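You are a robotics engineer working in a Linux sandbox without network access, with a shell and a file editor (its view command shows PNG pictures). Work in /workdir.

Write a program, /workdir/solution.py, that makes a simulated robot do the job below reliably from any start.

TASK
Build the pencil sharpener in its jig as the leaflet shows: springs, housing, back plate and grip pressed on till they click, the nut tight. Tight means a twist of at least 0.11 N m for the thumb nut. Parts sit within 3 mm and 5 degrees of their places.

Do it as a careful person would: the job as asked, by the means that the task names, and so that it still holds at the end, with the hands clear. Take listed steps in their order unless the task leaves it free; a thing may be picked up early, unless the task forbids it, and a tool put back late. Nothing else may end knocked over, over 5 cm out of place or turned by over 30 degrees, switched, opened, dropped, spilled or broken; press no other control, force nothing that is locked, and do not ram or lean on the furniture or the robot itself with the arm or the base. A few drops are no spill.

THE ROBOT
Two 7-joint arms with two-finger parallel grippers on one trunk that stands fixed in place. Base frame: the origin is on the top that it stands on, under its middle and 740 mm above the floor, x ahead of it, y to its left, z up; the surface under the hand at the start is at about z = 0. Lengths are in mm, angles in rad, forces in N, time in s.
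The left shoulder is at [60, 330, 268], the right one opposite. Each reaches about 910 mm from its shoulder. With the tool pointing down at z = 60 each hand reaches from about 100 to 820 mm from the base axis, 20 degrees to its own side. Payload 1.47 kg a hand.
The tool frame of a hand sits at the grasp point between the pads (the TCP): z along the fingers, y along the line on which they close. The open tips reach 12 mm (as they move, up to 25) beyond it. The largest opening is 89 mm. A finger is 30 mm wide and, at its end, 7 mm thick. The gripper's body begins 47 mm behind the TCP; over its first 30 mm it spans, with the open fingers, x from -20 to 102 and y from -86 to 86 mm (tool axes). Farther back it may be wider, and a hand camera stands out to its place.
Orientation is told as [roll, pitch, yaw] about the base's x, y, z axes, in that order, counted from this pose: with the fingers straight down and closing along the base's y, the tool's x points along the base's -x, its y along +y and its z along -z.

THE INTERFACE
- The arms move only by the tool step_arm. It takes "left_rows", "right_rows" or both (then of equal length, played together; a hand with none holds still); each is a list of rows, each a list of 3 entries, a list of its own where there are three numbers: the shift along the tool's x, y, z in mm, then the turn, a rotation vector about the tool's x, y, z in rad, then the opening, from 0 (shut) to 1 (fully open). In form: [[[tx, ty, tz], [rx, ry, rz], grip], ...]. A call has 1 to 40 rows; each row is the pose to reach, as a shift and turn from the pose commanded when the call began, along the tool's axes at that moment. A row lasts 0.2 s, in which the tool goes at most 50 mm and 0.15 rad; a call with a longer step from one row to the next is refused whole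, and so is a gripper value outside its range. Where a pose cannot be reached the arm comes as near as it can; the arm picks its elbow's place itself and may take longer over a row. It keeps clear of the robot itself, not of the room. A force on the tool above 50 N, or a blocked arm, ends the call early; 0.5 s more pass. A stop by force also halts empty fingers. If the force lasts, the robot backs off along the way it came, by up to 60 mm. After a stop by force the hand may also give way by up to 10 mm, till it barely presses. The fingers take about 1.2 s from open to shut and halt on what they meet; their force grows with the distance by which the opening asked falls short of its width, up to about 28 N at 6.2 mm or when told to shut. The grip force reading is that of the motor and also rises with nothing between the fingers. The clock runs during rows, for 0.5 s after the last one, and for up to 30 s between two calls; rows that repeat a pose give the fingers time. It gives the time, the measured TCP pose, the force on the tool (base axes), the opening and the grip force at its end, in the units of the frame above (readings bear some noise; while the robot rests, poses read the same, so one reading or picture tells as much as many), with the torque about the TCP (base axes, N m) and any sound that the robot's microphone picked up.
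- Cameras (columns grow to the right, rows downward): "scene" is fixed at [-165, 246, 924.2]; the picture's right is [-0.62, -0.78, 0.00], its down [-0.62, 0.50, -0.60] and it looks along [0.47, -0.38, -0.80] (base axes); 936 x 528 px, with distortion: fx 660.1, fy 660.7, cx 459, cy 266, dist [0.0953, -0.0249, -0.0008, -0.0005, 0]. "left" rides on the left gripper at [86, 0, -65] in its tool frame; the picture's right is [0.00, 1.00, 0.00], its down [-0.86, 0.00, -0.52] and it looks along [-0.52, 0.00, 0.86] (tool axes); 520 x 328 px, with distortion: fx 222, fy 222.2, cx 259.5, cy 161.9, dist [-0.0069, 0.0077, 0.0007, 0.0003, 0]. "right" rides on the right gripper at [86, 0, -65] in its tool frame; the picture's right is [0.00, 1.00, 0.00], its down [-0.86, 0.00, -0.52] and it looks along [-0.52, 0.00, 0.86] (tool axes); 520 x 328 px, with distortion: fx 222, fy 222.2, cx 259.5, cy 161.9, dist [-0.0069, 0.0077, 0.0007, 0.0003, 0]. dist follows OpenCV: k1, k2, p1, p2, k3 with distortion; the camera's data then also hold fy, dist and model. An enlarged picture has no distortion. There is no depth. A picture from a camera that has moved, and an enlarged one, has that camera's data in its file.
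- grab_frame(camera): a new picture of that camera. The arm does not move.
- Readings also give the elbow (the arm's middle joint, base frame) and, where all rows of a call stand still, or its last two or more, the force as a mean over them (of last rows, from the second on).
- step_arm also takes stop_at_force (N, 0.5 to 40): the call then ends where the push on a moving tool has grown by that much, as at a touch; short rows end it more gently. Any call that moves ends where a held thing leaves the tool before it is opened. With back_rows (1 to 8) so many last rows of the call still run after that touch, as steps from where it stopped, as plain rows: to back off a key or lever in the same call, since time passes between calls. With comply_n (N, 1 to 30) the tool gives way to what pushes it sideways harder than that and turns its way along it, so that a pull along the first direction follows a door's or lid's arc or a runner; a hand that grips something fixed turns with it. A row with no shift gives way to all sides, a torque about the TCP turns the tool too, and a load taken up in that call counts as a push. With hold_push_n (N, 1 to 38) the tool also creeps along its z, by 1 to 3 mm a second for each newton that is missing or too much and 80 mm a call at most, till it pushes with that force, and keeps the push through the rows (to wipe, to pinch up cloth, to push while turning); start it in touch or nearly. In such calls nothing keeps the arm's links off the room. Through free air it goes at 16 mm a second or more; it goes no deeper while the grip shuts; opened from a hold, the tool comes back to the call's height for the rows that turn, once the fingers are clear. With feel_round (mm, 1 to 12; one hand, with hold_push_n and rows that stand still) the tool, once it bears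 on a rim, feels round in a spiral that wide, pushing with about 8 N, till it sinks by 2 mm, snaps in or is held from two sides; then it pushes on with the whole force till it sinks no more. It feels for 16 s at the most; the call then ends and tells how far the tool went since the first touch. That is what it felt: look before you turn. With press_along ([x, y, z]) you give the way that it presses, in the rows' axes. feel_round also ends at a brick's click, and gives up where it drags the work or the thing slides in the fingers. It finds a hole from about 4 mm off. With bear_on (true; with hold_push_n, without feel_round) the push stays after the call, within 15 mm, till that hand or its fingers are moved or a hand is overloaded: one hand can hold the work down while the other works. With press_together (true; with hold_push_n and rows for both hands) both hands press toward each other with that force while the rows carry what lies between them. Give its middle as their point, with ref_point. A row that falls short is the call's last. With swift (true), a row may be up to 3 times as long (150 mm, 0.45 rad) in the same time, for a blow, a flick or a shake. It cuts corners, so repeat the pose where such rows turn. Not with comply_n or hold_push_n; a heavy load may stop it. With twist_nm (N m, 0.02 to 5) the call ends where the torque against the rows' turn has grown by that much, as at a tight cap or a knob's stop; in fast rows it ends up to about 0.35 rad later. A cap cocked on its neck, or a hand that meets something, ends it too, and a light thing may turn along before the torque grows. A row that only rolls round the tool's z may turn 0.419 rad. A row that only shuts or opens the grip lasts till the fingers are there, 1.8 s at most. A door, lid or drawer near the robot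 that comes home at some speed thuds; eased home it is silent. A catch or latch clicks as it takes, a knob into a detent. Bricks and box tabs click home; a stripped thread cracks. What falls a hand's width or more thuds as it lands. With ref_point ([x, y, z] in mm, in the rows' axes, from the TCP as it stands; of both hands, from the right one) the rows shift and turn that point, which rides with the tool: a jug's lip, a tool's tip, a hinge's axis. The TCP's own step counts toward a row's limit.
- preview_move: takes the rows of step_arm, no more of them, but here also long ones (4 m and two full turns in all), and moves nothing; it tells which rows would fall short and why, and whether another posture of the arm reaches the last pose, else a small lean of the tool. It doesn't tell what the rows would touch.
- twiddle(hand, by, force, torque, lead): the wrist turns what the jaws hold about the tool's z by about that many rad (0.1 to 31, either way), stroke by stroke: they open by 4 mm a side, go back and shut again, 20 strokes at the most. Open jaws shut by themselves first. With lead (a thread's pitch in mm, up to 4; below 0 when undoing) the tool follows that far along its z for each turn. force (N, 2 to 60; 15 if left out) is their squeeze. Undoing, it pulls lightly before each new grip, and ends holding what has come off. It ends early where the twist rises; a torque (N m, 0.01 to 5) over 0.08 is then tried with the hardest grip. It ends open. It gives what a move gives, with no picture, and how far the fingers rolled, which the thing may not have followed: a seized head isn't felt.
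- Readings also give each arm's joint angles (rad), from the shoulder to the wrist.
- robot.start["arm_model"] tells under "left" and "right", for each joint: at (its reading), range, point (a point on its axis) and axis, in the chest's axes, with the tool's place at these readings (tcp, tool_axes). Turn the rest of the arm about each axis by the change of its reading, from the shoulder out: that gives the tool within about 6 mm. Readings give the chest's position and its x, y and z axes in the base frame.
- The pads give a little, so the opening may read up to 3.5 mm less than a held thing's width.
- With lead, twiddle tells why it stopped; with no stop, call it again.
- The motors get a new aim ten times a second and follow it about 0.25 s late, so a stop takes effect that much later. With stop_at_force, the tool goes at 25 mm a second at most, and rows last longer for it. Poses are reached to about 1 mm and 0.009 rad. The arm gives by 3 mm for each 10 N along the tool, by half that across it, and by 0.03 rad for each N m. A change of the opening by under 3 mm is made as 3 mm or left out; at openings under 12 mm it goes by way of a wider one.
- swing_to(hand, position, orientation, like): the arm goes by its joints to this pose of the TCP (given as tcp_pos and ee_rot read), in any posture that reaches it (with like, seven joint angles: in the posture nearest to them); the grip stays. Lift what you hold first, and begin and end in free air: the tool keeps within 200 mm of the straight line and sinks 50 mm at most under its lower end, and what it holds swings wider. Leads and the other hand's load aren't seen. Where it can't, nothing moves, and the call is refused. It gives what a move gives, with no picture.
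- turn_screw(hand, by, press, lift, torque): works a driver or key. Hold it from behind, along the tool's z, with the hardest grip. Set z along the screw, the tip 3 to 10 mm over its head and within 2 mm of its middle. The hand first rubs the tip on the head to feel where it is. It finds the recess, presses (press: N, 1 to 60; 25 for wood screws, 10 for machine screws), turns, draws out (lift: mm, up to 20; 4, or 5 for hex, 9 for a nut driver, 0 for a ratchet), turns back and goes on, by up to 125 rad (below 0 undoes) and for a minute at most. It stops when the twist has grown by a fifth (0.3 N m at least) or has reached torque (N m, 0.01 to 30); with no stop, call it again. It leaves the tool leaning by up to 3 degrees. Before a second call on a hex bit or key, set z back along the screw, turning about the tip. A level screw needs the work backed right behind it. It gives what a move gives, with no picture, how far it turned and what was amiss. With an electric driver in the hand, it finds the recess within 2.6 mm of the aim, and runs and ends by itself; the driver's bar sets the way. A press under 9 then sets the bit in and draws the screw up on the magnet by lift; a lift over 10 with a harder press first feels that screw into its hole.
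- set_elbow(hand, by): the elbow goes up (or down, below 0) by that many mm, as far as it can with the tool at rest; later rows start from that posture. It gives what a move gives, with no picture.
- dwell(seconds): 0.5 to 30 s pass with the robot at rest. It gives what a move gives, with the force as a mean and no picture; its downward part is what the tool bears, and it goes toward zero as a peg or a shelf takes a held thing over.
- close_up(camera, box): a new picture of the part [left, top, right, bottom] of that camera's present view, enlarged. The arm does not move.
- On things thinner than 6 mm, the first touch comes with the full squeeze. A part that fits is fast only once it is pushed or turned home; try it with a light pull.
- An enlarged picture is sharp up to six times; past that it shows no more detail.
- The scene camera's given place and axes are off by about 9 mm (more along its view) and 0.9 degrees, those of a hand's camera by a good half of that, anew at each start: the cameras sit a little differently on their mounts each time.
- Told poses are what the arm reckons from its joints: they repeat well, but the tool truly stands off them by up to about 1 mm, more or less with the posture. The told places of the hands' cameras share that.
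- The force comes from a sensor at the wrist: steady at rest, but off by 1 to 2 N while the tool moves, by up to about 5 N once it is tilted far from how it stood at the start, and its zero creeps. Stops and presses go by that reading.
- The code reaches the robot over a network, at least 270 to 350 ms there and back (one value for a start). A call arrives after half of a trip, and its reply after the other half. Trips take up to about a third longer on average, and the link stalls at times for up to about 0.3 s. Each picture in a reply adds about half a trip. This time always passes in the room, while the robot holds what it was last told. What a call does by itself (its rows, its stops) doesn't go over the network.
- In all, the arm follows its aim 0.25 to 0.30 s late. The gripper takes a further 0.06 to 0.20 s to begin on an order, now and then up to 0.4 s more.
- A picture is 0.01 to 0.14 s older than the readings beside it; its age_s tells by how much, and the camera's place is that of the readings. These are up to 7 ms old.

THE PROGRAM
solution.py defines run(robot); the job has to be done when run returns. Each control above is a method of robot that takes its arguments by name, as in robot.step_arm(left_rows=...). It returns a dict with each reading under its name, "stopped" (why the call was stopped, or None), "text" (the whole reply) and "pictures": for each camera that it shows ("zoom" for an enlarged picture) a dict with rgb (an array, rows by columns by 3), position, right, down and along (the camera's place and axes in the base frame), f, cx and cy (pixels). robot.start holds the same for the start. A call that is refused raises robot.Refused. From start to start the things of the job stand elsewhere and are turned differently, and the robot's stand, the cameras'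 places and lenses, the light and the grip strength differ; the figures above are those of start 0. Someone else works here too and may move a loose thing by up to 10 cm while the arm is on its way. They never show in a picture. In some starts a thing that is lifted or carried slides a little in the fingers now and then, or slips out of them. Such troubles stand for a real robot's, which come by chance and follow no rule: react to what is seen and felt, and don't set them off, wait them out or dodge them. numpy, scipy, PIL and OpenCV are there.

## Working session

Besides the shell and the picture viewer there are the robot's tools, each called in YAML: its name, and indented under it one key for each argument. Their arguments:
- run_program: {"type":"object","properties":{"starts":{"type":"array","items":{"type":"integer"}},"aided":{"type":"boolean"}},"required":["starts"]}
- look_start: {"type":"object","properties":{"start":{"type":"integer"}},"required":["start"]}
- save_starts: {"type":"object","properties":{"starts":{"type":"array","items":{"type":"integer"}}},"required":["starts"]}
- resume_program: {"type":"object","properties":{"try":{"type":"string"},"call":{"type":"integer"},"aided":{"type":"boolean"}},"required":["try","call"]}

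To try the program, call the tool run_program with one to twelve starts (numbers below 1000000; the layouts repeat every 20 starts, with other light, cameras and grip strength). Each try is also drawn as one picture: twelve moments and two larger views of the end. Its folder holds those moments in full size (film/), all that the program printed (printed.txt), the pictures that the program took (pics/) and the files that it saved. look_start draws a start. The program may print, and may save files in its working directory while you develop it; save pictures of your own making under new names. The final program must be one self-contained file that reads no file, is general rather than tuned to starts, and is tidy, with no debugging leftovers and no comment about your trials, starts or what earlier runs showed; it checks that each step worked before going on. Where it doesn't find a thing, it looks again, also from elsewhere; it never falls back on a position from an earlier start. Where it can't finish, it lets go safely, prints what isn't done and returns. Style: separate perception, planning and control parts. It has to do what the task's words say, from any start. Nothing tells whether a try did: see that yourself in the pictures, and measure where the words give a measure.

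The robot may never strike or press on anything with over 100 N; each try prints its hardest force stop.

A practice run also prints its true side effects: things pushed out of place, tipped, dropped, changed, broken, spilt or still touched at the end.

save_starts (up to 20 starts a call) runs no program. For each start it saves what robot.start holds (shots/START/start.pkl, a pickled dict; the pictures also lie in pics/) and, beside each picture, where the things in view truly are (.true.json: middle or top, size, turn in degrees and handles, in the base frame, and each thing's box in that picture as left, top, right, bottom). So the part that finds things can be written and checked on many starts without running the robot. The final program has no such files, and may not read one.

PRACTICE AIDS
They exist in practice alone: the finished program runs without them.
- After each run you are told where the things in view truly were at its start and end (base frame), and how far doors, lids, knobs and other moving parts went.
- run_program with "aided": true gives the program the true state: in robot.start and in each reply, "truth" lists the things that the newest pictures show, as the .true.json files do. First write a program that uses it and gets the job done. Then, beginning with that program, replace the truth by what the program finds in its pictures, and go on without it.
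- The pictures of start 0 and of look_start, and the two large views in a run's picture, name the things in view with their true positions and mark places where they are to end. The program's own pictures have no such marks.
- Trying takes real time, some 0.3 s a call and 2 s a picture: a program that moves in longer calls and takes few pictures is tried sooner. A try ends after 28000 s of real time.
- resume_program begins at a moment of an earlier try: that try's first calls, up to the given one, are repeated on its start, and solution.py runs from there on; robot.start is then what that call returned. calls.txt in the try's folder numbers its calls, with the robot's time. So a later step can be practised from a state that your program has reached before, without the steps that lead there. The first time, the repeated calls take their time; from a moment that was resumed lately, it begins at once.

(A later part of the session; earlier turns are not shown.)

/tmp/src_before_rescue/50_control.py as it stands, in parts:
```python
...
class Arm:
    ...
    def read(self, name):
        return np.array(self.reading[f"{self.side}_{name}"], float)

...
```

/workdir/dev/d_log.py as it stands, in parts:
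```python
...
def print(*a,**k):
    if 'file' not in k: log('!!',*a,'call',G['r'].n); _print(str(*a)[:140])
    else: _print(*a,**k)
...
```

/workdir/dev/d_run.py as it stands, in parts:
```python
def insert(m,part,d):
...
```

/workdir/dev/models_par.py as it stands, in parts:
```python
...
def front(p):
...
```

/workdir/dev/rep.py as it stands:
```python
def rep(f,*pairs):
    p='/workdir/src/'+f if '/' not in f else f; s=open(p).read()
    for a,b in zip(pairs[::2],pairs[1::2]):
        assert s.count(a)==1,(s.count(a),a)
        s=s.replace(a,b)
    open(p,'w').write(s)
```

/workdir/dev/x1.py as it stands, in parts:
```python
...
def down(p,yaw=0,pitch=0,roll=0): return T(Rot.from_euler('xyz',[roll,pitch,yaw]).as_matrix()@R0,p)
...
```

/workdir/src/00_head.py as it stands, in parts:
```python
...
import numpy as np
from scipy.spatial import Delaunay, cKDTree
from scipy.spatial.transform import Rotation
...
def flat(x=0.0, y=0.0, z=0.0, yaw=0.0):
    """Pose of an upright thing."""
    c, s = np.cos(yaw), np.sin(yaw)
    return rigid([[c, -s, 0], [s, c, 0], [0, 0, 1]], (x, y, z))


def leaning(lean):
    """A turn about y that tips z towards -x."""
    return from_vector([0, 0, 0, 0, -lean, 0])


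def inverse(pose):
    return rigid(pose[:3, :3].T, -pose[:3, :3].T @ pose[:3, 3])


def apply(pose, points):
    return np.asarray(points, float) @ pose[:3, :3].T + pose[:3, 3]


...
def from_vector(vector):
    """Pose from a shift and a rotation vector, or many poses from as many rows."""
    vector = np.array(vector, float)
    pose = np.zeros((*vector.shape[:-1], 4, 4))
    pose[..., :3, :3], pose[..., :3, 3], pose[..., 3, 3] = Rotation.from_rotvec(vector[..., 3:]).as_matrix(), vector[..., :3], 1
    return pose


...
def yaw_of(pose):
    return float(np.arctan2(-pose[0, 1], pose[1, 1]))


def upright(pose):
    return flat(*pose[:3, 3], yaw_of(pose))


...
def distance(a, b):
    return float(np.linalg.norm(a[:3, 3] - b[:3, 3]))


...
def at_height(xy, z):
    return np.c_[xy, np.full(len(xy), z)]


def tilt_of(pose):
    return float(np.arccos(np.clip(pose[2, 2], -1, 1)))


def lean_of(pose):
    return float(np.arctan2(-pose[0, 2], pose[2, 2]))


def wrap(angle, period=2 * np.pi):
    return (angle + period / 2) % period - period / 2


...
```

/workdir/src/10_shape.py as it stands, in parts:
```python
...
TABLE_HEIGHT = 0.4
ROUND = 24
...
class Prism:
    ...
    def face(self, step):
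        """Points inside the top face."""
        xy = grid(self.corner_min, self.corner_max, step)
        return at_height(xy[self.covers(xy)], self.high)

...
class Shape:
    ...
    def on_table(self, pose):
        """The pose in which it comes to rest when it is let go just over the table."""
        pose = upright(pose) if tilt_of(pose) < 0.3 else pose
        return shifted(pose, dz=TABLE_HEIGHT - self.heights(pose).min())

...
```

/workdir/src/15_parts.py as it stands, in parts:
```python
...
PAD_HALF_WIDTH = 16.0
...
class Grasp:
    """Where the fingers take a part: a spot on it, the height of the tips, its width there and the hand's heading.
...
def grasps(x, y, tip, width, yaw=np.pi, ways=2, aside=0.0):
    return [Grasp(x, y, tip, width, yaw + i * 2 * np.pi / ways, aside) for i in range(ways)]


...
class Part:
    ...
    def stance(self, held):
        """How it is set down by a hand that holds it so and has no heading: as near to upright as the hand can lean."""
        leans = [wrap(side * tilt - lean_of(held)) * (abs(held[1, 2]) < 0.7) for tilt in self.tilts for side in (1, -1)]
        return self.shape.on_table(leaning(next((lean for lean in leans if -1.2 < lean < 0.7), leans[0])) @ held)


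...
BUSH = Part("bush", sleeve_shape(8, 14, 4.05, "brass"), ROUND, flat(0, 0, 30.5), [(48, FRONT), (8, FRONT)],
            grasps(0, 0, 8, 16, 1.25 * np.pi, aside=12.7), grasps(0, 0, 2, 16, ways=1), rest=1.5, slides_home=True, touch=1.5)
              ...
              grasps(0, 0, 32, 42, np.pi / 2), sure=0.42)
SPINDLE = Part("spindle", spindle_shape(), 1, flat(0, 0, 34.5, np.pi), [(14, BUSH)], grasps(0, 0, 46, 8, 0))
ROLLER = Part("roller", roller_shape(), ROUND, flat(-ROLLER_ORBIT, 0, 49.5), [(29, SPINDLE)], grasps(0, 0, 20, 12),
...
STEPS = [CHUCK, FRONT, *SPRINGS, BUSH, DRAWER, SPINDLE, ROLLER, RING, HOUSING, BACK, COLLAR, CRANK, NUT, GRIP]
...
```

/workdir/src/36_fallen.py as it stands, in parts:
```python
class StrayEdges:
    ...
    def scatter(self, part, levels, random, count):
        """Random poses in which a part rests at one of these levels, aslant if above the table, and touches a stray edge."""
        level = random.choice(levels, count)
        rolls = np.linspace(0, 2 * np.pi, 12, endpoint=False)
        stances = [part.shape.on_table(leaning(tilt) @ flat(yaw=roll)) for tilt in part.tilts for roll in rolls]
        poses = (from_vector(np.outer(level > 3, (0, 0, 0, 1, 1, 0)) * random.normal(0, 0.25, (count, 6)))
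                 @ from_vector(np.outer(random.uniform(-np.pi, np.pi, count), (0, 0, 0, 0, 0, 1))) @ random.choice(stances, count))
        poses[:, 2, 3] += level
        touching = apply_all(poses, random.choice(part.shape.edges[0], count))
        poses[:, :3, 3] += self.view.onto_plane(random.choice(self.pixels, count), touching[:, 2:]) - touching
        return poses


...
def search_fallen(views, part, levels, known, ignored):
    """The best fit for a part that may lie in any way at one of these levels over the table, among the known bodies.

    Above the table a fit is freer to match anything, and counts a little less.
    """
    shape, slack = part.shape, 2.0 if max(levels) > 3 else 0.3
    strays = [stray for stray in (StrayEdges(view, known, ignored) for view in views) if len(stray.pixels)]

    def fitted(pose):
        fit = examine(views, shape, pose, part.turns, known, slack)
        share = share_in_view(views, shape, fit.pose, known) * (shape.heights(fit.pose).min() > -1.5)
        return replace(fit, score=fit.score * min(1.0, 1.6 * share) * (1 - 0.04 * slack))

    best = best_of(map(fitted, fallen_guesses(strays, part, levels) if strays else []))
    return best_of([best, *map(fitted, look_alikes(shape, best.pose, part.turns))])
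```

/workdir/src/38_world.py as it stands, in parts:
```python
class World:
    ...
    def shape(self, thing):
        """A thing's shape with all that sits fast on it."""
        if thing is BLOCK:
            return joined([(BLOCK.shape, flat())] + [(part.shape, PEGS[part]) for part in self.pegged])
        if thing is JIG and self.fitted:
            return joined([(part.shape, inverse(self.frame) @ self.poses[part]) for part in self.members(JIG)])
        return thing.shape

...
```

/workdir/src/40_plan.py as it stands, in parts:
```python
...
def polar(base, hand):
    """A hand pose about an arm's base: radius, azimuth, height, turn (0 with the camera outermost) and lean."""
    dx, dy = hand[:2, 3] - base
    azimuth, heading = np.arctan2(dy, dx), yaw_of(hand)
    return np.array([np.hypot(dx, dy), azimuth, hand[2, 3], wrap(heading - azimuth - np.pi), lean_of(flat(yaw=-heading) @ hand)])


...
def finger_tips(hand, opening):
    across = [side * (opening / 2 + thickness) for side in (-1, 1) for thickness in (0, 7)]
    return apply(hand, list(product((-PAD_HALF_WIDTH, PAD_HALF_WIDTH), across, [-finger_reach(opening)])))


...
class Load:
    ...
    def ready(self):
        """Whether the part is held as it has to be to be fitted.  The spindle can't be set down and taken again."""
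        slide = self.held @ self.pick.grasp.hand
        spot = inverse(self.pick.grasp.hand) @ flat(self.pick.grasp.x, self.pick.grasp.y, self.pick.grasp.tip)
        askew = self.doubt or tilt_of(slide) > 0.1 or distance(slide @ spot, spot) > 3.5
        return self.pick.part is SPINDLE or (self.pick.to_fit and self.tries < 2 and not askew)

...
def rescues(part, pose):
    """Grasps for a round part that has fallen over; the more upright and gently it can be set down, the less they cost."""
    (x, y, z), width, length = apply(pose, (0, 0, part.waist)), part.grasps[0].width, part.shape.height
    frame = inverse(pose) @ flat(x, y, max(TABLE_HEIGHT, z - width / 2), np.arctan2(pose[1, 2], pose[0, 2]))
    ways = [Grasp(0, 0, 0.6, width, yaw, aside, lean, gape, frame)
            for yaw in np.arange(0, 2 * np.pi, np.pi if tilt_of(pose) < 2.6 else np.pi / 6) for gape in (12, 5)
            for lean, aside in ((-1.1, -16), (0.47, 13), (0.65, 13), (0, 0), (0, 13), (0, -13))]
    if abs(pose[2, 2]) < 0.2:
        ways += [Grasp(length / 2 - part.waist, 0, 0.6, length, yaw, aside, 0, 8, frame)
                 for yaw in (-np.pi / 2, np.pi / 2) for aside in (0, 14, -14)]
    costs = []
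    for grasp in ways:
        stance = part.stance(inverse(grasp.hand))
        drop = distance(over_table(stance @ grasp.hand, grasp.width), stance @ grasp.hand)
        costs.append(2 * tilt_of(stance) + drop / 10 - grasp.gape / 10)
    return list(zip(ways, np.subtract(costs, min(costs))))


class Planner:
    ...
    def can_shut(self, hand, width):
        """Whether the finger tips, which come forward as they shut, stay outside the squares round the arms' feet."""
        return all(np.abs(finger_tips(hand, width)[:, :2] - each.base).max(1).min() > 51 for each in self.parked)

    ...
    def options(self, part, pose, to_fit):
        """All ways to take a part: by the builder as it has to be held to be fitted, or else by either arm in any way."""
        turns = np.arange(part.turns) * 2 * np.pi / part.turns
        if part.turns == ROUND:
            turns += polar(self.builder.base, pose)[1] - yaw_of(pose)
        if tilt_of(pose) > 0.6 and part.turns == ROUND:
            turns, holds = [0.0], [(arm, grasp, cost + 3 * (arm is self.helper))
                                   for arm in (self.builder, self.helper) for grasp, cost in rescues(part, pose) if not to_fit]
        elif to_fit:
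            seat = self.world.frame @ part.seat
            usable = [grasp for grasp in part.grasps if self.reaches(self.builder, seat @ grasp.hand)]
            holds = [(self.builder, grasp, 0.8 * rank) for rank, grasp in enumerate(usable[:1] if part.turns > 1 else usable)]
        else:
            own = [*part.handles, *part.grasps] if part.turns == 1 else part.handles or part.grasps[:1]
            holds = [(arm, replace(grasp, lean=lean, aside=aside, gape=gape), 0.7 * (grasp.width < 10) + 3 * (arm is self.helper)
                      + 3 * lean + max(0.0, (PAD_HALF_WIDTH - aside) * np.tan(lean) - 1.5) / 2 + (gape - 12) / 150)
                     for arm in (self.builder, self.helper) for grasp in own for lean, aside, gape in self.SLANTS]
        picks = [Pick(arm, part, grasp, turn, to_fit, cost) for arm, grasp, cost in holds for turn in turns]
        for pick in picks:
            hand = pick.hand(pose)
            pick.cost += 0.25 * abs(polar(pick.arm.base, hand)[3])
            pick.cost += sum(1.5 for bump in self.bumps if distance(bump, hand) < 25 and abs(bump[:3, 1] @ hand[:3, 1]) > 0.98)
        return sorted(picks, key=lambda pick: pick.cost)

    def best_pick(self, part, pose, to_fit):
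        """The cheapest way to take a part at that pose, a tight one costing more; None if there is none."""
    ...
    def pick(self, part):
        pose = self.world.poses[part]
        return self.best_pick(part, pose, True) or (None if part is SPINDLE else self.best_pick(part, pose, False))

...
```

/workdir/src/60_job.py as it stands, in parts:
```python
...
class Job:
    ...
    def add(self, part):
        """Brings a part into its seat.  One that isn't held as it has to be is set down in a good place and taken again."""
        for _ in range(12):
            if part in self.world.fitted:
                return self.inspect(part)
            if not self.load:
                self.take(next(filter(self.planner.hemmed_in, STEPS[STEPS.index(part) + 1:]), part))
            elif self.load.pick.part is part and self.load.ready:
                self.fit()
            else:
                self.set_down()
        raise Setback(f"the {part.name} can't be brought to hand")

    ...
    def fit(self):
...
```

```bash
cd /workdir; cat src/10_shape.py | sed -n 1,234p
```

```text
# =============================================================================
# Part models
# =============================================================================

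TABLE_HEIGHT = 0.4
ROUND = 24


@dataclass
class Prism:
    """An upright solid between two heights; its first loop is the outline, the others are holes."""
    loops: list
    low: float
    high: float
    colour: str = ""
    clear: bool = False

    def __post_init__(self):
        self.starts = np.vstack(self.loops)
        self.runs = np.vstack([np.roll(loop, -1, 0) - loop for loop in self.loops])
        self.corner_min, self.corner_max = self.starts.min(0), self.starts.max(0)

    def covers(self, xy):
        rise = xy[:, None, 1] - self.starts[:, 1]
        spans = (rise >= 0) != (rise - self.runs[:, 1] >= 0)
        left = cross2(self.runs, xy[:, None] - self.starts) * self.runs[:, 1] > 0
        return (spans & left).sum(1) % 2 == 1

    @cached_property
    def corners(self):
        return np.r_[at_height(self.loops[0], self.low), at_height(self.loops[0], self.high)]

    def face(self, step):
        """Points inside the top face."""
        xy = grid(self.corner_min, self.corner_max, step)
        return at_height(xy[self.covers(xy)], self.high)

    def border(self, step):
        """Points round the top face."""
        counts = np.ceil(np.linalg.norm(self.runs, axis=1) / step).astype(int)
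        xy = [start + np.outer(np.arange(n) / max(n, 1), run) for start, run, n in zip(self.starts, self.runs, counts)]
        return at_height(np.vstack(xy), self.high)

    def blocks(self, points, eye):
        """Which of the sight lines from the points to the eye pass through this solid."""
        rays = eye - points
        slope = np.where(np.abs(rays[:, 2]) < 1e-6, 1e-6, rays[:, 2])
        t = np.sort(np.c_[self.low - points[:, 2], self.high - points[:, 2]] / slope[:, None], axis=1).clip(0, 1)
        a, b = points[:, :2] + t[:, :1] * rays[:, :2], points[:, :2] + t[:, 1:] * rays[:, :2]
        near = np.flatnonzero((t[:, 1] > t[:, 0]) & (np.maximum(a, b) > self.corner_min).all(1)
                              & (np.minimum(a, b) < self.corner_max).all(1))
        hit = np.zeros(len(points), bool)
        if len(near):
            a, step = a[near], (b - a)[near, None]
            gap = self.starts - a[:, None]
            det = cross2(step, self.runs) + 1e-12
            s, u = cross2(gap, self.runs) / det, cross2(gap, step) / det
            hit[near] = ((s > 0) & (s < 1) & (u >= 0) & (u < 1)).any(1) | self.covers(a)
        return hit


class Shape:
    """A rigid thing: solids that hide and collide, and points on the edges that a camera can see.

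    An edge point has a tangent and an outward direction.  With a radius it lies inside a rounded
    edge or on a cylinder's axis, and what is seen is the silhouette at that distance from it.
    """

    def __init__(self, spacing=1.0):
        self.spacing = spacing
        self.prisms = []
        self.rows = []
        self._edges = None

    @property
    def edges(self):
        if self._edges is None:
            table = np.vstack(self.rows)
            self._edges = table[:, :3], table[:, 3:6], table[:, 6:9], table[:, 9], table[:, 10]
        return self._edges

    @cached_property
    def tops(self):
        """Points on what a hand meets from above."""
        return np.vstack([points for p in self.prisms for points in (p.border(4 * self.spacing), p.face(8 * self.spacing))])

    @cached_property
    def corners(self):
        """Points that span the shape, and its origin, which is where it stands."""
        return np.vstack([prism.corners for prism in self.prisms] + [(0, 0, 0)])

    @cached_property
    def radius(self):
        return float(np.linalg.norm(self.corners[:, :2], axis=1).max())

    @cached_property
    def height(self):
        return float(self.corners[:, 2].max())

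    @cached_property
    def middle(self):
        return (self.corners.min(0) + self.corners.max(0)) / 2

    def heights(self, pose):
        return apply(pose, self.corners)[:, 2]

    def on_table(self, pose):
        """The pose in which it comes to rest when it is let go just over the table."""
        pose = upright(pose) if tilt_of(pose) < 0.3 else pose
        return shifted(pose, dz=TABLE_HEIGHT - self.heights(pose).min())

    @cached_property
    def bounds(self):
        (x0, y0, low), (x1, y1, high) = self.corners.min(0), self.corners.max(0)
        return Prism([rectangle(x0, x1, y0, y1)], low, high)

    def count(self, length, least=2):
        return max(least, int(round(length / self.spacing)))

    def add(self, points, tangents, outward, radius=0.0, weight=1.0):
        n = len(points)
        self.rows.append(np.c_[points, np.broadcast_to(tangents, (n, 3)), np.broadcast_to(outward, (n, 3)),
                               np.full(n, radius), np.full(n, weight)])
        self._edges = None

    def line(self, a, b, outward, radius=0.0, weight=1.0):
        a, b = np.array(a, float), np.array(b, float)
        n = self.count(np.linalg.norm(b - a))
        self.add(a + np.outer((np.arange(n) + 0.5) / n, b - a), unit(b - a), outward, radius, weight)

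    def arc(self, x, y, z, r, start=0.0, sweep=2 * np.pi, side=1, radius=0.0, weight=1.0):
        n = self.count(r * sweep, int(sweep * 4))
        angle = start + sweep * (np.arange(n) + 0.5) / n
        c, s, zero = np.cos(angle), np.sin(angle), np.zeros(n)
        self.add(np.c_[x + r * c, y + r * s, zero + z], np.c_[-s, c, zero], np.c_[side * c, side * s, zero + 0.5],
                 radius, weight)

    def flanks(self, x, y, r, low, high, weight=1.0):
        """The two silhouettes of an upright cylinder."""
        for a, b in ((low, high), (high, low)):
            self.line((x, y, a), (x, y, b), (0, 0, 0), r, weight)

    def rim(self, x0, x1, y0, y1, z, corners=(0, 0), side=1, radius=0.0, weight=1.0):
        """A level rectangle; corners are the radii at its low-x and high-x ends."""
        back, front = corners
        self.line((x0 + back, y0, z), (x1 - front, y0, z), (0, -side, 0.5), radius, weight)
        self.line((x0 + back, y1, z), (x1 - front, y1, z), (0, side, 0.5), radius, weight)
        self.line((x0, y0 + back, z), (x0, y1 - back, z), (-side, 0, 0.5), radius, weight)
        self.line((x1, y0 + front, z), (x1, y1 - front, z), (side, 0, 0.5), radius, weight)
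        for x, y, r, start in corner_arcs(x0, x1, y0, y1, corners):
            if r > 1:
                self.arc(x, y, z, r, start, np.pi / 2, side, radius, weight)

    def uprights(self, x0, x1, y0, y1, low, high, corners=(0, 0), weight=1.0):
        for x, y, r, start in corner_arcs(x0, x1, y0, y1, corners):
            middle = start + np.pi / 4
            self.line((x, y, low), (x, y, high), (np.cos(middle), np.sin(middle), 0), r, weight)

    def solid(self, outline, low, high, colour, holes=(), clear=False):
        self.prisms.append(Prism([outline, *holes], low, high, colour, clear))

    def box(self, x0, x1, y0, y1, low, high, colour, corners=(0, 0), holes=(), bevel=0.0, weight=1.0, foot=0.5):
        """A block; its top edges may be rounded by the bevel, and its foot line counts less."""
        y0, y1 = sorted((y0, y1))
        self.solid(rectangle(x0, x1, y0, y1, corners), low, high - 0.6 * bevel, colour, holes)
        inner = tuple(max(0.0, r - bevel) for r in corners)
        self.rim(x0 + bevel, x1 - bevel, y0 + bevel, y1 - bevel, high - bevel, inner, 1, bevel, weight)
        if foot:
            self.rim(x0, x1, y0, y1, low + 0.5 * bevel, corners, weight=weight * foot)
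        self.uprights(x0, x1, y0, y1, low + bevel, high - bevel, corners, weight)

    def guide(self, x0, x1, y0, y1, low, high, colour, inset, taper):
        """A block whose top is chamfered."""
        y0, y1 = sorted((y0, y1))
        self.box(x0, x1, y0, y1, low, high - taper, colour)
        self.solid(rectangle(x0 + inset, x1 - inset, y0 + inset, y1 - inset), high - taper, high, colour)
        self.rim(x0 + inset, x1 - inset, y0 + inset, y1 - inset, high, weight=0.5)

    def cylinder(self, x, y, r, low, high, colour, bore=0.0, bevel=0.0, weight=1.0, foot=0.5):
        self.solid(circle(x, y, r), low, high - 0.6 * bevel, colour, [circle(x, y, bore)] if bore else ())
        self.flanks(x, y, r, low + bevel, high - bevel, weight)
        self.arc(x, y, high - bevel, r - bevel, radius=bevel, weight=weight)
        if foot:
            self.arc(x, y, low + bevel, r, weight=weight * foot)
        if bore:
            self.arc(x, y, high - bevel, bore, side=-1, weight=weight)

    def pin(self, x, y, r, low, high, colour, tip, taper=2.0, weight=1.0):
        """A rod whose end tapers to the tip radius."""
        self.solid(circle(x, y, r), low, high - taper, colour)
        self.solid(circle(x, y, tip), high - taper, high, colour)
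        self.flanks(x, y, r, low + 1, high - taper, weight)
        self.arc(x, y, high, tip, weight=weight)

    def teeth(self, count, root, tip, z, phase=0.0, weight=1.0):
        """The outline of a gear's teeth, inner ones if the tip radius is the smaller."""
        side = np.sign(tip - root)
        for middle in phase + np.arange(count) * 2 * np.pi / count:
            angles = middle + np.array([-0.7, -0.3, -0.13, 0.13, 0.3]) * 2 * np.pi / count
            corners = np.c_[np.cos(angles), np.sin(angles)] * np.c_[[root, root, tip, tip, root]]
            for a, b in zip(corners, corners[1:]):
                self.line((*a, z), (*b, z), (*(side * unit(b - a)[::-1] * [1, -1]), 0.5), weight=weight)


def joined(bodies):
    """One shape made of several upright ones, given as (shape, pose)."""
    whole = Shape()
    for shape, pose in bodies:
        pose = upright(pose)
        turn, (x, y, z) = pose[:3, :3].T, pose[:3, 3]
        points, tangents, outward, radius, weight = shape.edges
        whole.rows.append(np.c_[apply(pose, points), tangents @ turn, outward @ turn, radius, weight])
        whole.prisms += [Prism([loop @ turn[:2, :2] + (x, y) for loop in p.loops], p.low + z, p.high + z, p.colour, p.clear)
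                         for p in shape.prisms]
    return whole


def corner_arcs(x0, x1, y0, y1, corners):
    back, front = corners
    return [(x1 - front, y1 - front, front, 0.0), (x0 + back, y1 - back, back, np.pi / 2),
            (x0 + back, y0 + back, back, np.pi), (x1 - front, y0 + front, front, 1.5 * np.pi)]


def rectangle(x0, x1, y0, y1, corners=(0, 0)):
    return np.array([(x + r * np.cos(start + a), y + r * np.sin(start + a))
                     for x, y, r, start in corner_arcs(x0, x1, y0, y1, corners)
                     for a in np.linspace(0, np.pi / 2, 7 if r > 0 else 1)])


def circle(x, y, r):
    angle = np.linspace(0, 2 * np.pi, 16 if r < 6 else 32, endpoint=False)
    return np.c_[x + r * np.cos(angle), y + r * np.sin(angle)]
```

```bash
cd /workdir; cat src/30_fit.py; grep -n "^def \|^class " src/35_search.py; sed -n '/^def examine/,/^def [a-z_]*(/p;/^def look_alikes/,/^def [a-z_]*(/p;/^def share_in_view/,/^def [a-z_]*(/p' src/35_search.py
```

```text
@dataclass
class Fit:
    """A pose found in pictures, and the share of its edges that the pictures bear out."""
    pose: np.ndarray
    score: float


def best_of(fits):
    return max(fits, key=lambda fit: fit.score, default=Fit(flat(), 0.0))


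def sensitivities(trace, pivot):
    """How far each edge point moves across its edge, in pixels, for small shifts and turns about the pivot."""
    arms = trace.points - pivot[:3, 3]
    moves = [np.broadcast_to(axis, arms.shape) for axis in pivot[:3, :3].T]
    moves += [np.cross(axis, arms) for axis in pivot[:3, :3].T]
    return np.stack([trace.displacement(trace.points + 1e-4 * move) / 1e-4 for move in moves], 1)


def traces_of(views, shape, pose, others, width):
    traces = []
    for view in views:
        scale = view.focal / np.linalg.norm(pose[:3, 3] - view.pose[:3, 3])
        trace = EdgeTrace(view, shape, pose, others, 2.5 * width, 1.0 if width * scale < 5 else 2.0)
        if len(trace.index):
            traces.append(trace)
    return traces


def settle(traces, jacobians, width, spread, offset):
    """The step in the unknowns that lays the edge points on the pictures' edges, given their prior spread."""
    step = np.zeros(len(spread))
    for _ in range(8):
        matrix, pull = np.diag(spread ** -2.0), -(offset + step) / spread ** 2
        for trace, jacobian in zip(traces, jacobians):
            pixels = max(0.8, width * trace.scale)
            miss, sure, _ = trace.match(jacobian @ step, pixels)
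            weight = sure * trace.weights / (3 * pixels ** 2)
            matrix += jacobian.T @ (jacobian * weight[:, None])
            pull += jacobian.T @ (weight * miss)
        step += np.linalg.solve(matrix, pull)
    return step


def rate(views, shape, pose, others=(), width=0.25):
    traces = traces_of(views, shape, pose, others, width)
    if not traces:
        return Fit(pose, 0.0)
    found = np.concatenate([t.match(np.zeros(len(t.index)), max(1.0, width * t.scale))[2] for t in traces])
    weights = np.concatenate([t.weights for t in traces])
    return Fit(pose, float(found @ weights / (weights.sum() + 3)))


def likeliest(views, shape, poses, others, count):
    """The poses, of many rough ones, that the views bear out best."""
    return sorted(poses, key=lambda pose: -rate(views, shape, pose, others, 1.5).score)[:count]


def refine(views, shape, pose, spread, others=(), widths=(1.5, 0.8, 0.4, 0.2, 0.2), pivot=None, width=0.25):
    """Fits a shape's pose; spread is the uncertainty of the given pose along and about the pivot's axes."""
    pivot = pose if pivot is None else pivot
    spread, rest = np.array(spread, float), inverse(pivot) @ pose
    offset = np.zeros(6)
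    for stage in widths:
        frame = pivot @ from_vector(offset)
        traces = traces_of(views, shape, frame @ rest, others, stage)
        step = settle(traces, [sensitivities(trace, frame) for trace in traces], stage, spread, offset)
        offset = to_vector(from_vector(offset) @ from_vector(step))
    return rate(views, shape, pivot @ from_vector(offset) @ rest, others, width)


7:class EdgeMap:
70:def main_face(shape):
80:def best_views(views, shape, pose, count):
93:def share_in_view(views, shape, pose, others):
100:def colour_match(views, shape, pose, others):
116:def examine(views, shape, pose, turns, others, slack=0.0):
124:def search(views, shape, turns, low, high, others):
137:def look_alikes(shape, pose, turns):
145:def rough_shifts(views, pose):
160:def calibrate(views, shape, pose, others, mount):
176:def find_leaflet(view, jig):
def share_in_view(views, shape, pose, others):
    points = apply(pose, shape.edges[0][::5] + (0, 0, 0.5))
    seen = [(view.sample(view.clear, points) > 0.5) & ~hidden(points, view.pose[:3, 3], others)
            for view in best_views(views, shape, pose, 3)]
    return float(np.any(seen, 0).mean()) if seen else 0.0


def colour_match(views, shape, pose, others):
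def examine(views, shape, pose, turns, others, slack=0.0):
    """Fits a thing that may be at about this pose, with slack also higher or aslant; the score is for edges and colours."""
    views, slant = best_views(views, shape, pose, 3), 1e-4 + 0.05 * slack
    spread = (4, 4, 0.05 + slack, slant, slant, 1e-4 if turns == ROUND and tilt_of(pose) < 0.1 else 0.06)
    fit = refine(views, shape, pose, spread, others, (2.5, 1.5, 0.8, 0.6)[slack > 0:], flat(*apply(pose, shape.middle)), 0.6)
    return replace(fit, score=fit.score * min(1.0, 0.3 + 1.4 * colour_match(views, shape, fit.pose, others)))


def search(views, shape, turns, low, high, others):
def look_alikes(shape, pose, turns):
    """The other poses in which a thing shows much the same outline: a round one end for end, others turned by quarters."""
    if turns == ROUND:
        return [pose @ flat(z=shape.height) @ leaning(np.pi)]
    middle = flat(*(shape.prisms[0].corner_min + shape.prisms[0].corner_max) / 2)
    return [pose @ middle @ flat(yaw=quarter * np.pi / 2) @ inverse(middle) for quarter in (1, 2, 3)]


def rough_shifts(views, pose):
```

```bash
cd /workdir; cp -r src old/src_045; grep -n "tilts\|waist\|\.teeth\|\.bounds" src/*.py | cut -c1-170; cat > /tmp/p3.py <<'EOF'
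import sys; sys.path.insert(0,'dev')
from rep import rep
rep('00_head.py','from scipy.spatial import Delaunay, cKDTree','from scipy.spatial import ConvexHull, Delaunay, cKDTree')
rep('10_shape.py',
'''    @cached_property
    def bounds(self):''','''    @cached_property
    def rests(self):
        """The poses in which it lies still on the table without standing tall; the first one is upright."""
        columns = np.vstack([at_height(p.face(self.spacing)[:, :2], (p.low + p.high) / 2) for p in self.prisms])
        centre = np.average(columns, 0, np.concatenate([[p.high - p.low] * len(p.face(self.spacing)) for p in self.prisms]))
        planes = np.unique(ConvexHull(self.corners).equations.round(4), axis=0)
        ups, heights = -planes[:, :3], -planes @ (*centre, 1)
        steady = ((heights * ups.T).T @ ups.T - heights).max(1) < 0.05
        ups = [(0, 0, 1), *ups[steady & (ups[:, 2] < 0.8) & (heights < centre[2] + 20)]]
        return np.array([self.on_table(leaning(np.arccos(z)) @ flat(yaw=-np.arctan2(y, x))) for x, y, z in ups])

    @cached_property
    def bounds(self):''')
rep('15_parts.py',
'''    @property
    def tilts(self):
        """How it may come to rest and be taken again: upright, on its side or on its head."""
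        return (0, np.pi / 2, np.pi) if self.turns == ROUND else (0,)

    @property
    def waist(self):
        """The height at which it is taken when it has fallen over: near the top of its widest stretch."""
        return max(self.shape.prisms, key=lambda prism: (prism.corner_max[0], prism.high)).high - 5
''','''    @property
    def waists(self):
        """Where it is taken when it has fallen over; a round part near the top of its widest stretch."""
        if self.turns == ROUND:
            top = max(self.shape.prisms, key=lambda prism: (prism.corner_max[0], prism.high)).high
            return grasps(0, 0, top - 5, self.grasps[0].width, ways=12)
        return [replace(grasp, tip=grasp.tip + 10) for grasp in (*self.handles, *self.grasps)]
''',
'''        leans = [wrap(side * tilt - lean_of(held)) * (abs(held[1, 2]) < 0.7) for tilt in self.tilts for side in (1, -1)]
        return self.shape.on_table(leaning(next((lean for lean in leans if -1.2 < lean < 0.7), leans[0])) @ held)''',
'''        x, y, z = held[:3, :3] @ self.shape.rests[:, 2, :3].T
        leans = np.arctan2(x, z)
        costs = 10 * ((np.abs(y) > 0.35) | (leans < -1.2) | (leans > 0.7)) - self.shape.rests[:, 2, 2] + (np.abs(y) + np.abs(leans)) / 10
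        return self.shape.on_table(leaning(leans[costs.argmin()]) @ held)''',
'''[(14, BUSH)], grasps(0, 0, 46, 8, 0))''','''[(14, BUSH)], grasps(0, 0, 46, 8, 0),
               grasps(0, 0, 46, 8, ways=12))''')
rep('36_fallen.py',
'''        level = random.choice(levels, count)
        rolls = np.linspace(0, 2 * np.pi, 12, endpoint=False)
        stances = [part.shape.on_table(leaning(tilt) @ flat(yaw=roll)) for tilt in part.tilts for roll in rolls]
''','''        level, rests = random.choice(levels, count), part.shape.rests
        stances = rests[(random.normal((0, 0, 0.5), 1, (count, 3)) @ rests[:, 2, :3].T).argmax(1)]
''',''' @ random.choice(stances, count))''',''' @ stances)''',
'''    Above the table a fit is freer to match anything, and counts a little less.''','''    Above the table a fit is freer to match anything, and counts a little less; so does one that is upside down.''',
'''(1 - 0.04 * slack))''','''(1 - 0.04 * slack - 0.05 * (tilt_of(fit.pose) > 2.6)))''')
rep('35_search.py',
'''    """The other poses in which a thing shows much the same outline: a round one end for end, others turned by quarters."""
    if turns == ROUND:
        return [pose @ flat(z=shape.height) @ leaning(np.pi)]
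    middle = flat(*(shape.prisms[0].corner_min + shape.prisms[0].corner_max) / 2)
    return [pose @ middle @ flat(yaw=quarter * np.pi / 2) @ inverse(middle) for quarter in (1, 2, 3)]''',
'''    """The other poses in which a thing shows much the same outline: turned by quarters, and a round or fallen one end for end."""
    middle = flat(*(shape.prisms[0].corner_min + shape.prisms[0].corner_max) / 2, shape.height / 2)
    flips = (0, np.pi) if turns == ROUND or tilt_of(pose) > 0.6 else (0,)
    quarters = range(1 if turns == ROUND else 4)
    return [pose @ middle @ leaning(flip) @ flat(yaw=quarter * np.pi / 2) @ inverse(middle) for flip in flips for quarter in quarters][1:]''')
rep('40_plan.py',
'''        """Whether the part is held as it has to be to be fitted.  The spindle can't be set down and taken again."""
        slide''','''        """Whether the part is held as it has to be to be fitted.  The spindle can't stand on the table, and is fitted as it is held."""
        if self.pick.part is SPINDLE:
            return tilt_of(SPINDLE.stance(self.held)) < 0.3
        slide''',
'''        return self.pick.part is SPINDLE or (self.pick.to_fit and self.tries < 2 and not askew)''','''        return self.pick.to_fit and self.tries < 2 and not askew''',
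'''    """Grasps for a round part that has fallen over; the more upright and gently it can be set down, the less they cost."""
    (x, y, z), width, length = apply(pose, (0, 0, part.waist)), part.grasps[0].width, part.shape.height
    frame = inverse(pose) @ flat(x, y, max(TABLE_HEIGHT, z - width / 2), np.arctan2(pose[1, 2], pose[0, 2]))
    ways = [Grasp(0, 0, 0.6, width, yaw, aside, lean, gape, frame)
            for yaw in np.arange(0, 2 * np.pi, np.pi if tilt_of(pose) < 2.6 else np.pi / 6) for gape in (12, 5)
            for lean, aside in ((-1.1, -16), (0.47, 13), (0.65, 13), (0, 0), (0, 13), (0, -13))]
    if abs(pose[2, 2]) < 0.2:
        ways += [Grasp(length / 2 - part.waist, 0, 0.6, length, yaw, aside, 0, 8, frame)
                 for yaw in (-np.pi / 2, np.pi / 2) for aside in (0, 14, -14)]
    costs = []
''','''    """Grasps for a part that has fallen over; the more upright and gently it can be set down, the less they cost."""
    ways, costs, floor = [], [], max(TABLE_HEIGHT, part.shape.heights(pose).min())

    def frame(spot):
        return inverse(pose) @ flat(*spot[:2, 3], max(floor, spot[2, 3] - 14), yaw_of(spot))

    for waist in part.waists:
        spot = pose @ flat(waist.x, waist.y, waist.tip, waist.yaw)
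        if abs(spot[2, 1]) < 0.27:
            ways += [Grasp(0, 0, 0.6, waist.width, 0, aside, lean, gape, frame(spot)) for gape in (12, 5)
                     for lean, aside in ((-1.1, -16), (0.47, 13), (0.65, 13), (0, 0), (0, 13), (0, -13))]
    if part.turns == ROUND and abs(pose[2, 2]) < 0.2:
        lengthwise = frame(pose @ from_vector([0, 0, part.shape.height / 2, np.pi / 2, 0, 0]))
        ways += [Grasp(0, 0, 0.6, part.shape.height, yaw, aside, 0, 8, lengthwise) for yaw in (0, np.pi) for aside in (0, 14, -14)]
''',
'''    return list(zip(ways, np.subtract(costs, min(costs))))''','''    return list(zip(ways, np.subtract(costs, min(costs, default=0))))''',
'''        """Whether the finger tips, which come forward as they shut, stay outside the squares round the arms' feet."""
        return all(np.abs(finger_tips(hand, width)[:, :2] - each.base).max(1).min() > 51 for each in self.parked)''',
'''        """Whether the finger tips, which come forward as they shut, stay off the arms' feet: squares that bulge in front."""
        tips = np.vstack([finger_tips(hand, width)[:, :2] - each.base for each in self.parked])
        return np.abs(tips).max(1).min() > 51 and np.linalg.norm(tips - (16, 0), axis=1).min() > 55''',
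'''        if tilt_of(pose) > 0.6 and part.turns == ROUND:
            turns, holds = [0.0], [(arm, grasp, cost + 3 * (arm is self.helper))
                                   for arm in (self.builder, self.helper) for grasp, cost in rescues(part, pose) if not to_fit]
        elif to_fit:''','''        if tilt_of(pose) > 0.6:
            turns, holds = [0.0], [] if to_fit else [(arm, grasp, cost) for grasp, cost in rescues(part, pose) for arm in arms]
        elif to_fit or part is SPINDLE:''',
'''        turns = np.arange(part.turns) * 2 * np.pi / part.turns
        if part.turns == ROUND:''','''        arms = [self.builder] if part is SPINDLE else [self.builder, self.helper]
        turns = np.arange(part.turns) * 2 * np.pi / part.turns
        if part.turns == ROUND:''',
'''0.7 * (grasp.width < 10) + 3 * (arm is self.helper)
                      + 3 * lean + max(0.0, (PAD_HALF_WIDTH - aside) * np.tan(lean) - 1.5) / 2 + (gape - 12) / 150)
                     for arm in (self.builder, self.helper) for grasp in own''','''0.7 * (grasp.width < 10) + 3 * lean
                      + max(0.0, (PAD_HALF_WIDTH - aside) * np.tan(lean) - 1.5) / 2 + (gape - 12) / 150)
                     for arm in arms for grasp in own''',
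'''            pick.cost += 0.25 * abs(polar(pick.arm.base, hand)[3])
''','''            pick.cost += 0.25 * abs(polar(pick.arm.base, hand)[3]) + 3 * (pick.arm is self.helper)
            pick.cost += sum(0.8 for arm, refused in self.refused if arm is pick.arm and distance(refused, hand) < 70)
''',
'''        return self.best_pick(part, pose, True) or (None if part is SPINDLE else self.best_pick(part, pose, False))''',
'''        return self.best_pick(part, pose, True) or self.best_pick(part, pose, False)''')
rep('60_job.py','''        for _ in range(12):
            pick, pose =''','''        for _ in range(18):
            pick, pose =''')
EOF
python /tmp/p3.py; dev/build.sh; cat > /tmp/a.py <<'EOF'
exec(open('/workdir/dev/show.py').read().split("if __name__")[0])
for p in STEPS:
    R=p.shape.rests; print(p.name,len(R),[(round(np.degrees(tilt_of(r))),round(np.degrees(np.arctan2(r[2,1],r[2,0])))) for r in R][:12])
EOF
python /tmp/a.py | cut -c1-220
```

```text
src/15_parts.py:287:    def tilts(self):
src/15_parts.py:292:    def waist(self):
src/15_parts.py:298:        leans = [wrap(side * tilt - lean_of(held)) * (abs(held[1, 2]) < 0.7) for tilt in self.tilts for side in (1, -1)]
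src/20_view.py:96:        behind = np.flatnonzero(~result & shape.bounds.blocks(local, local_eye))
src/36_fallen.py:38:        stances = [part.shape.on_table(leaning(tilt) @ flat(yaw=roll)) for tilt in part.tilts for roll in rolls]
src/40_plan.py:211:    (x, y, z), width, length = apply(pose, (0, 0, part.waist)), part.grasps[0].width, part.shape.height
src/40_plan.py:217:        ways += [Grasp(length / 2 - part.waist, 0, 0.6, length, yaw, aside, 0, 8, frame)
chuck 7 [(0, 0), (90, 0), (90, 90), (90, -90), (117, 112), (117, 113), (119, 117)]
front plate 1 [(0, 0)]
spring 1 18 [(0, 0), (90, 11), (90, -11), (90, 34), (90, -34), (90, 56), (90, -56), (90, 79), (90, -79), (180, 0), (90, 101), (90, -101)]
spring 2 18 [(0, 0), (90, 11), (90, -11), (90, 34), (90, -34), (90, 56), (90, -56), (90, 79), (90, -79), (180, 0), (90, 101), (90, -101)]
bush 34 [(0, 0), (90, 6), (90, -6), (90, 17), (90, -17), (90, 28), (90, -28), (90, 39), (90, -39), (90, 51), (90, -51), (90, 62)]
drawer 7 [(0, 0), (90, 0), (180, 0), (90, 90), (180, 180), (90, -90), (90, -180)]
spindle 19 [(0, 0), (95, 6), (95, -6), (95, 11), (95, 11), (95, -11), (95, -11), (95, 17), (95, -17), (95, 17), (95, -17), (94, 28)]
roller 34 [(0, 0), (90, 6), (90, -6), (90, 17), (90, -17), (90, 28), (90, -28), (90, 39), (90, -39), (90, 51), (90, -51), (90, 62)]
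ring gear 22 [(0, 0), (90, 1), (90, 6), (90, 17), (90, 28), (90, 39), (90, 51), (90, 62), (90, 73), (90, 84), (90, 89), (180, 0)]
housing 4 [(0, 0), (90, 90), (180, 0), (90, -90)]
back plate 2 [(0, 0), (180, 0)]
collar 34 [(0, 0), (90, 6), (90, -6), (90, 17), (90, -17), (90, 28), (90, -28), (90, 39), (90, -39), (90, 51), (90, -51), (90, 62)]
crank 16 [(0, 0), (90, 86), (90, -86), (154, 124), (154, -124), (156, 129), (156, -129), (161, 146), (161, -146), (161, 146), (161, -146), (163, 163)]
thumb nut 34 [(0, 0), (90, 6), (90, -6), (90, 17), (90, -17), (90, 28), (90, -28), (90, 39), (90, -39), (90, 51), (90, -51), (90, 62)]
grip 34 [(0, 0), (87, 6), (87, -6), (87, 17), (87, -17), (87, 28), (87, -28), (87, 39), (87, -39), (87, 51), (87, -51), (87, 62)]
```

```bash
cd /workdir && wc -l src/*.py && ls dev
```

```text
   127 src/00_head.py
   245 src/10_shape.py
   339 src/15_parts.py
   164 src/20_view.py
    71 src/30_fit.py
   191 src/35_search.py
    93 src/36_fallen.py
   199 src/38_world.py
   449 src/40_plan.py
   179 src/50_control.py
   469 src/60_job.py
  2526 total
X8r.npy
ba.py
build.sh
d_cal.py
d_common.py
d_log.py
d_mech.py
d_run.py
d_survey.py
e1.py
e2.py
e3.py
e4.py
fake.py
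lay.py
maps.py
models_par.py
mont.py
off.py
ortho.py
prof.py
rep.py
sec.sh
show.py
t1.py
t10.py
t11.py
t12.py
t13.py
t14.py
t15.py
t16.py
t17.py
t18.py
t19.py
t2.py
t20.py
t21.py
t22.py
t23.py
t24.py
t25.py
t26.py
t27.py
t28.py
t29.py
t3.py
t30.py
t31.py
t32.py
t33.py
t34.py
t35.py
t36.py
t4.py
t5.py
t6.py
t7.py
t8.py
t9.py
x0.py
x1.py
```

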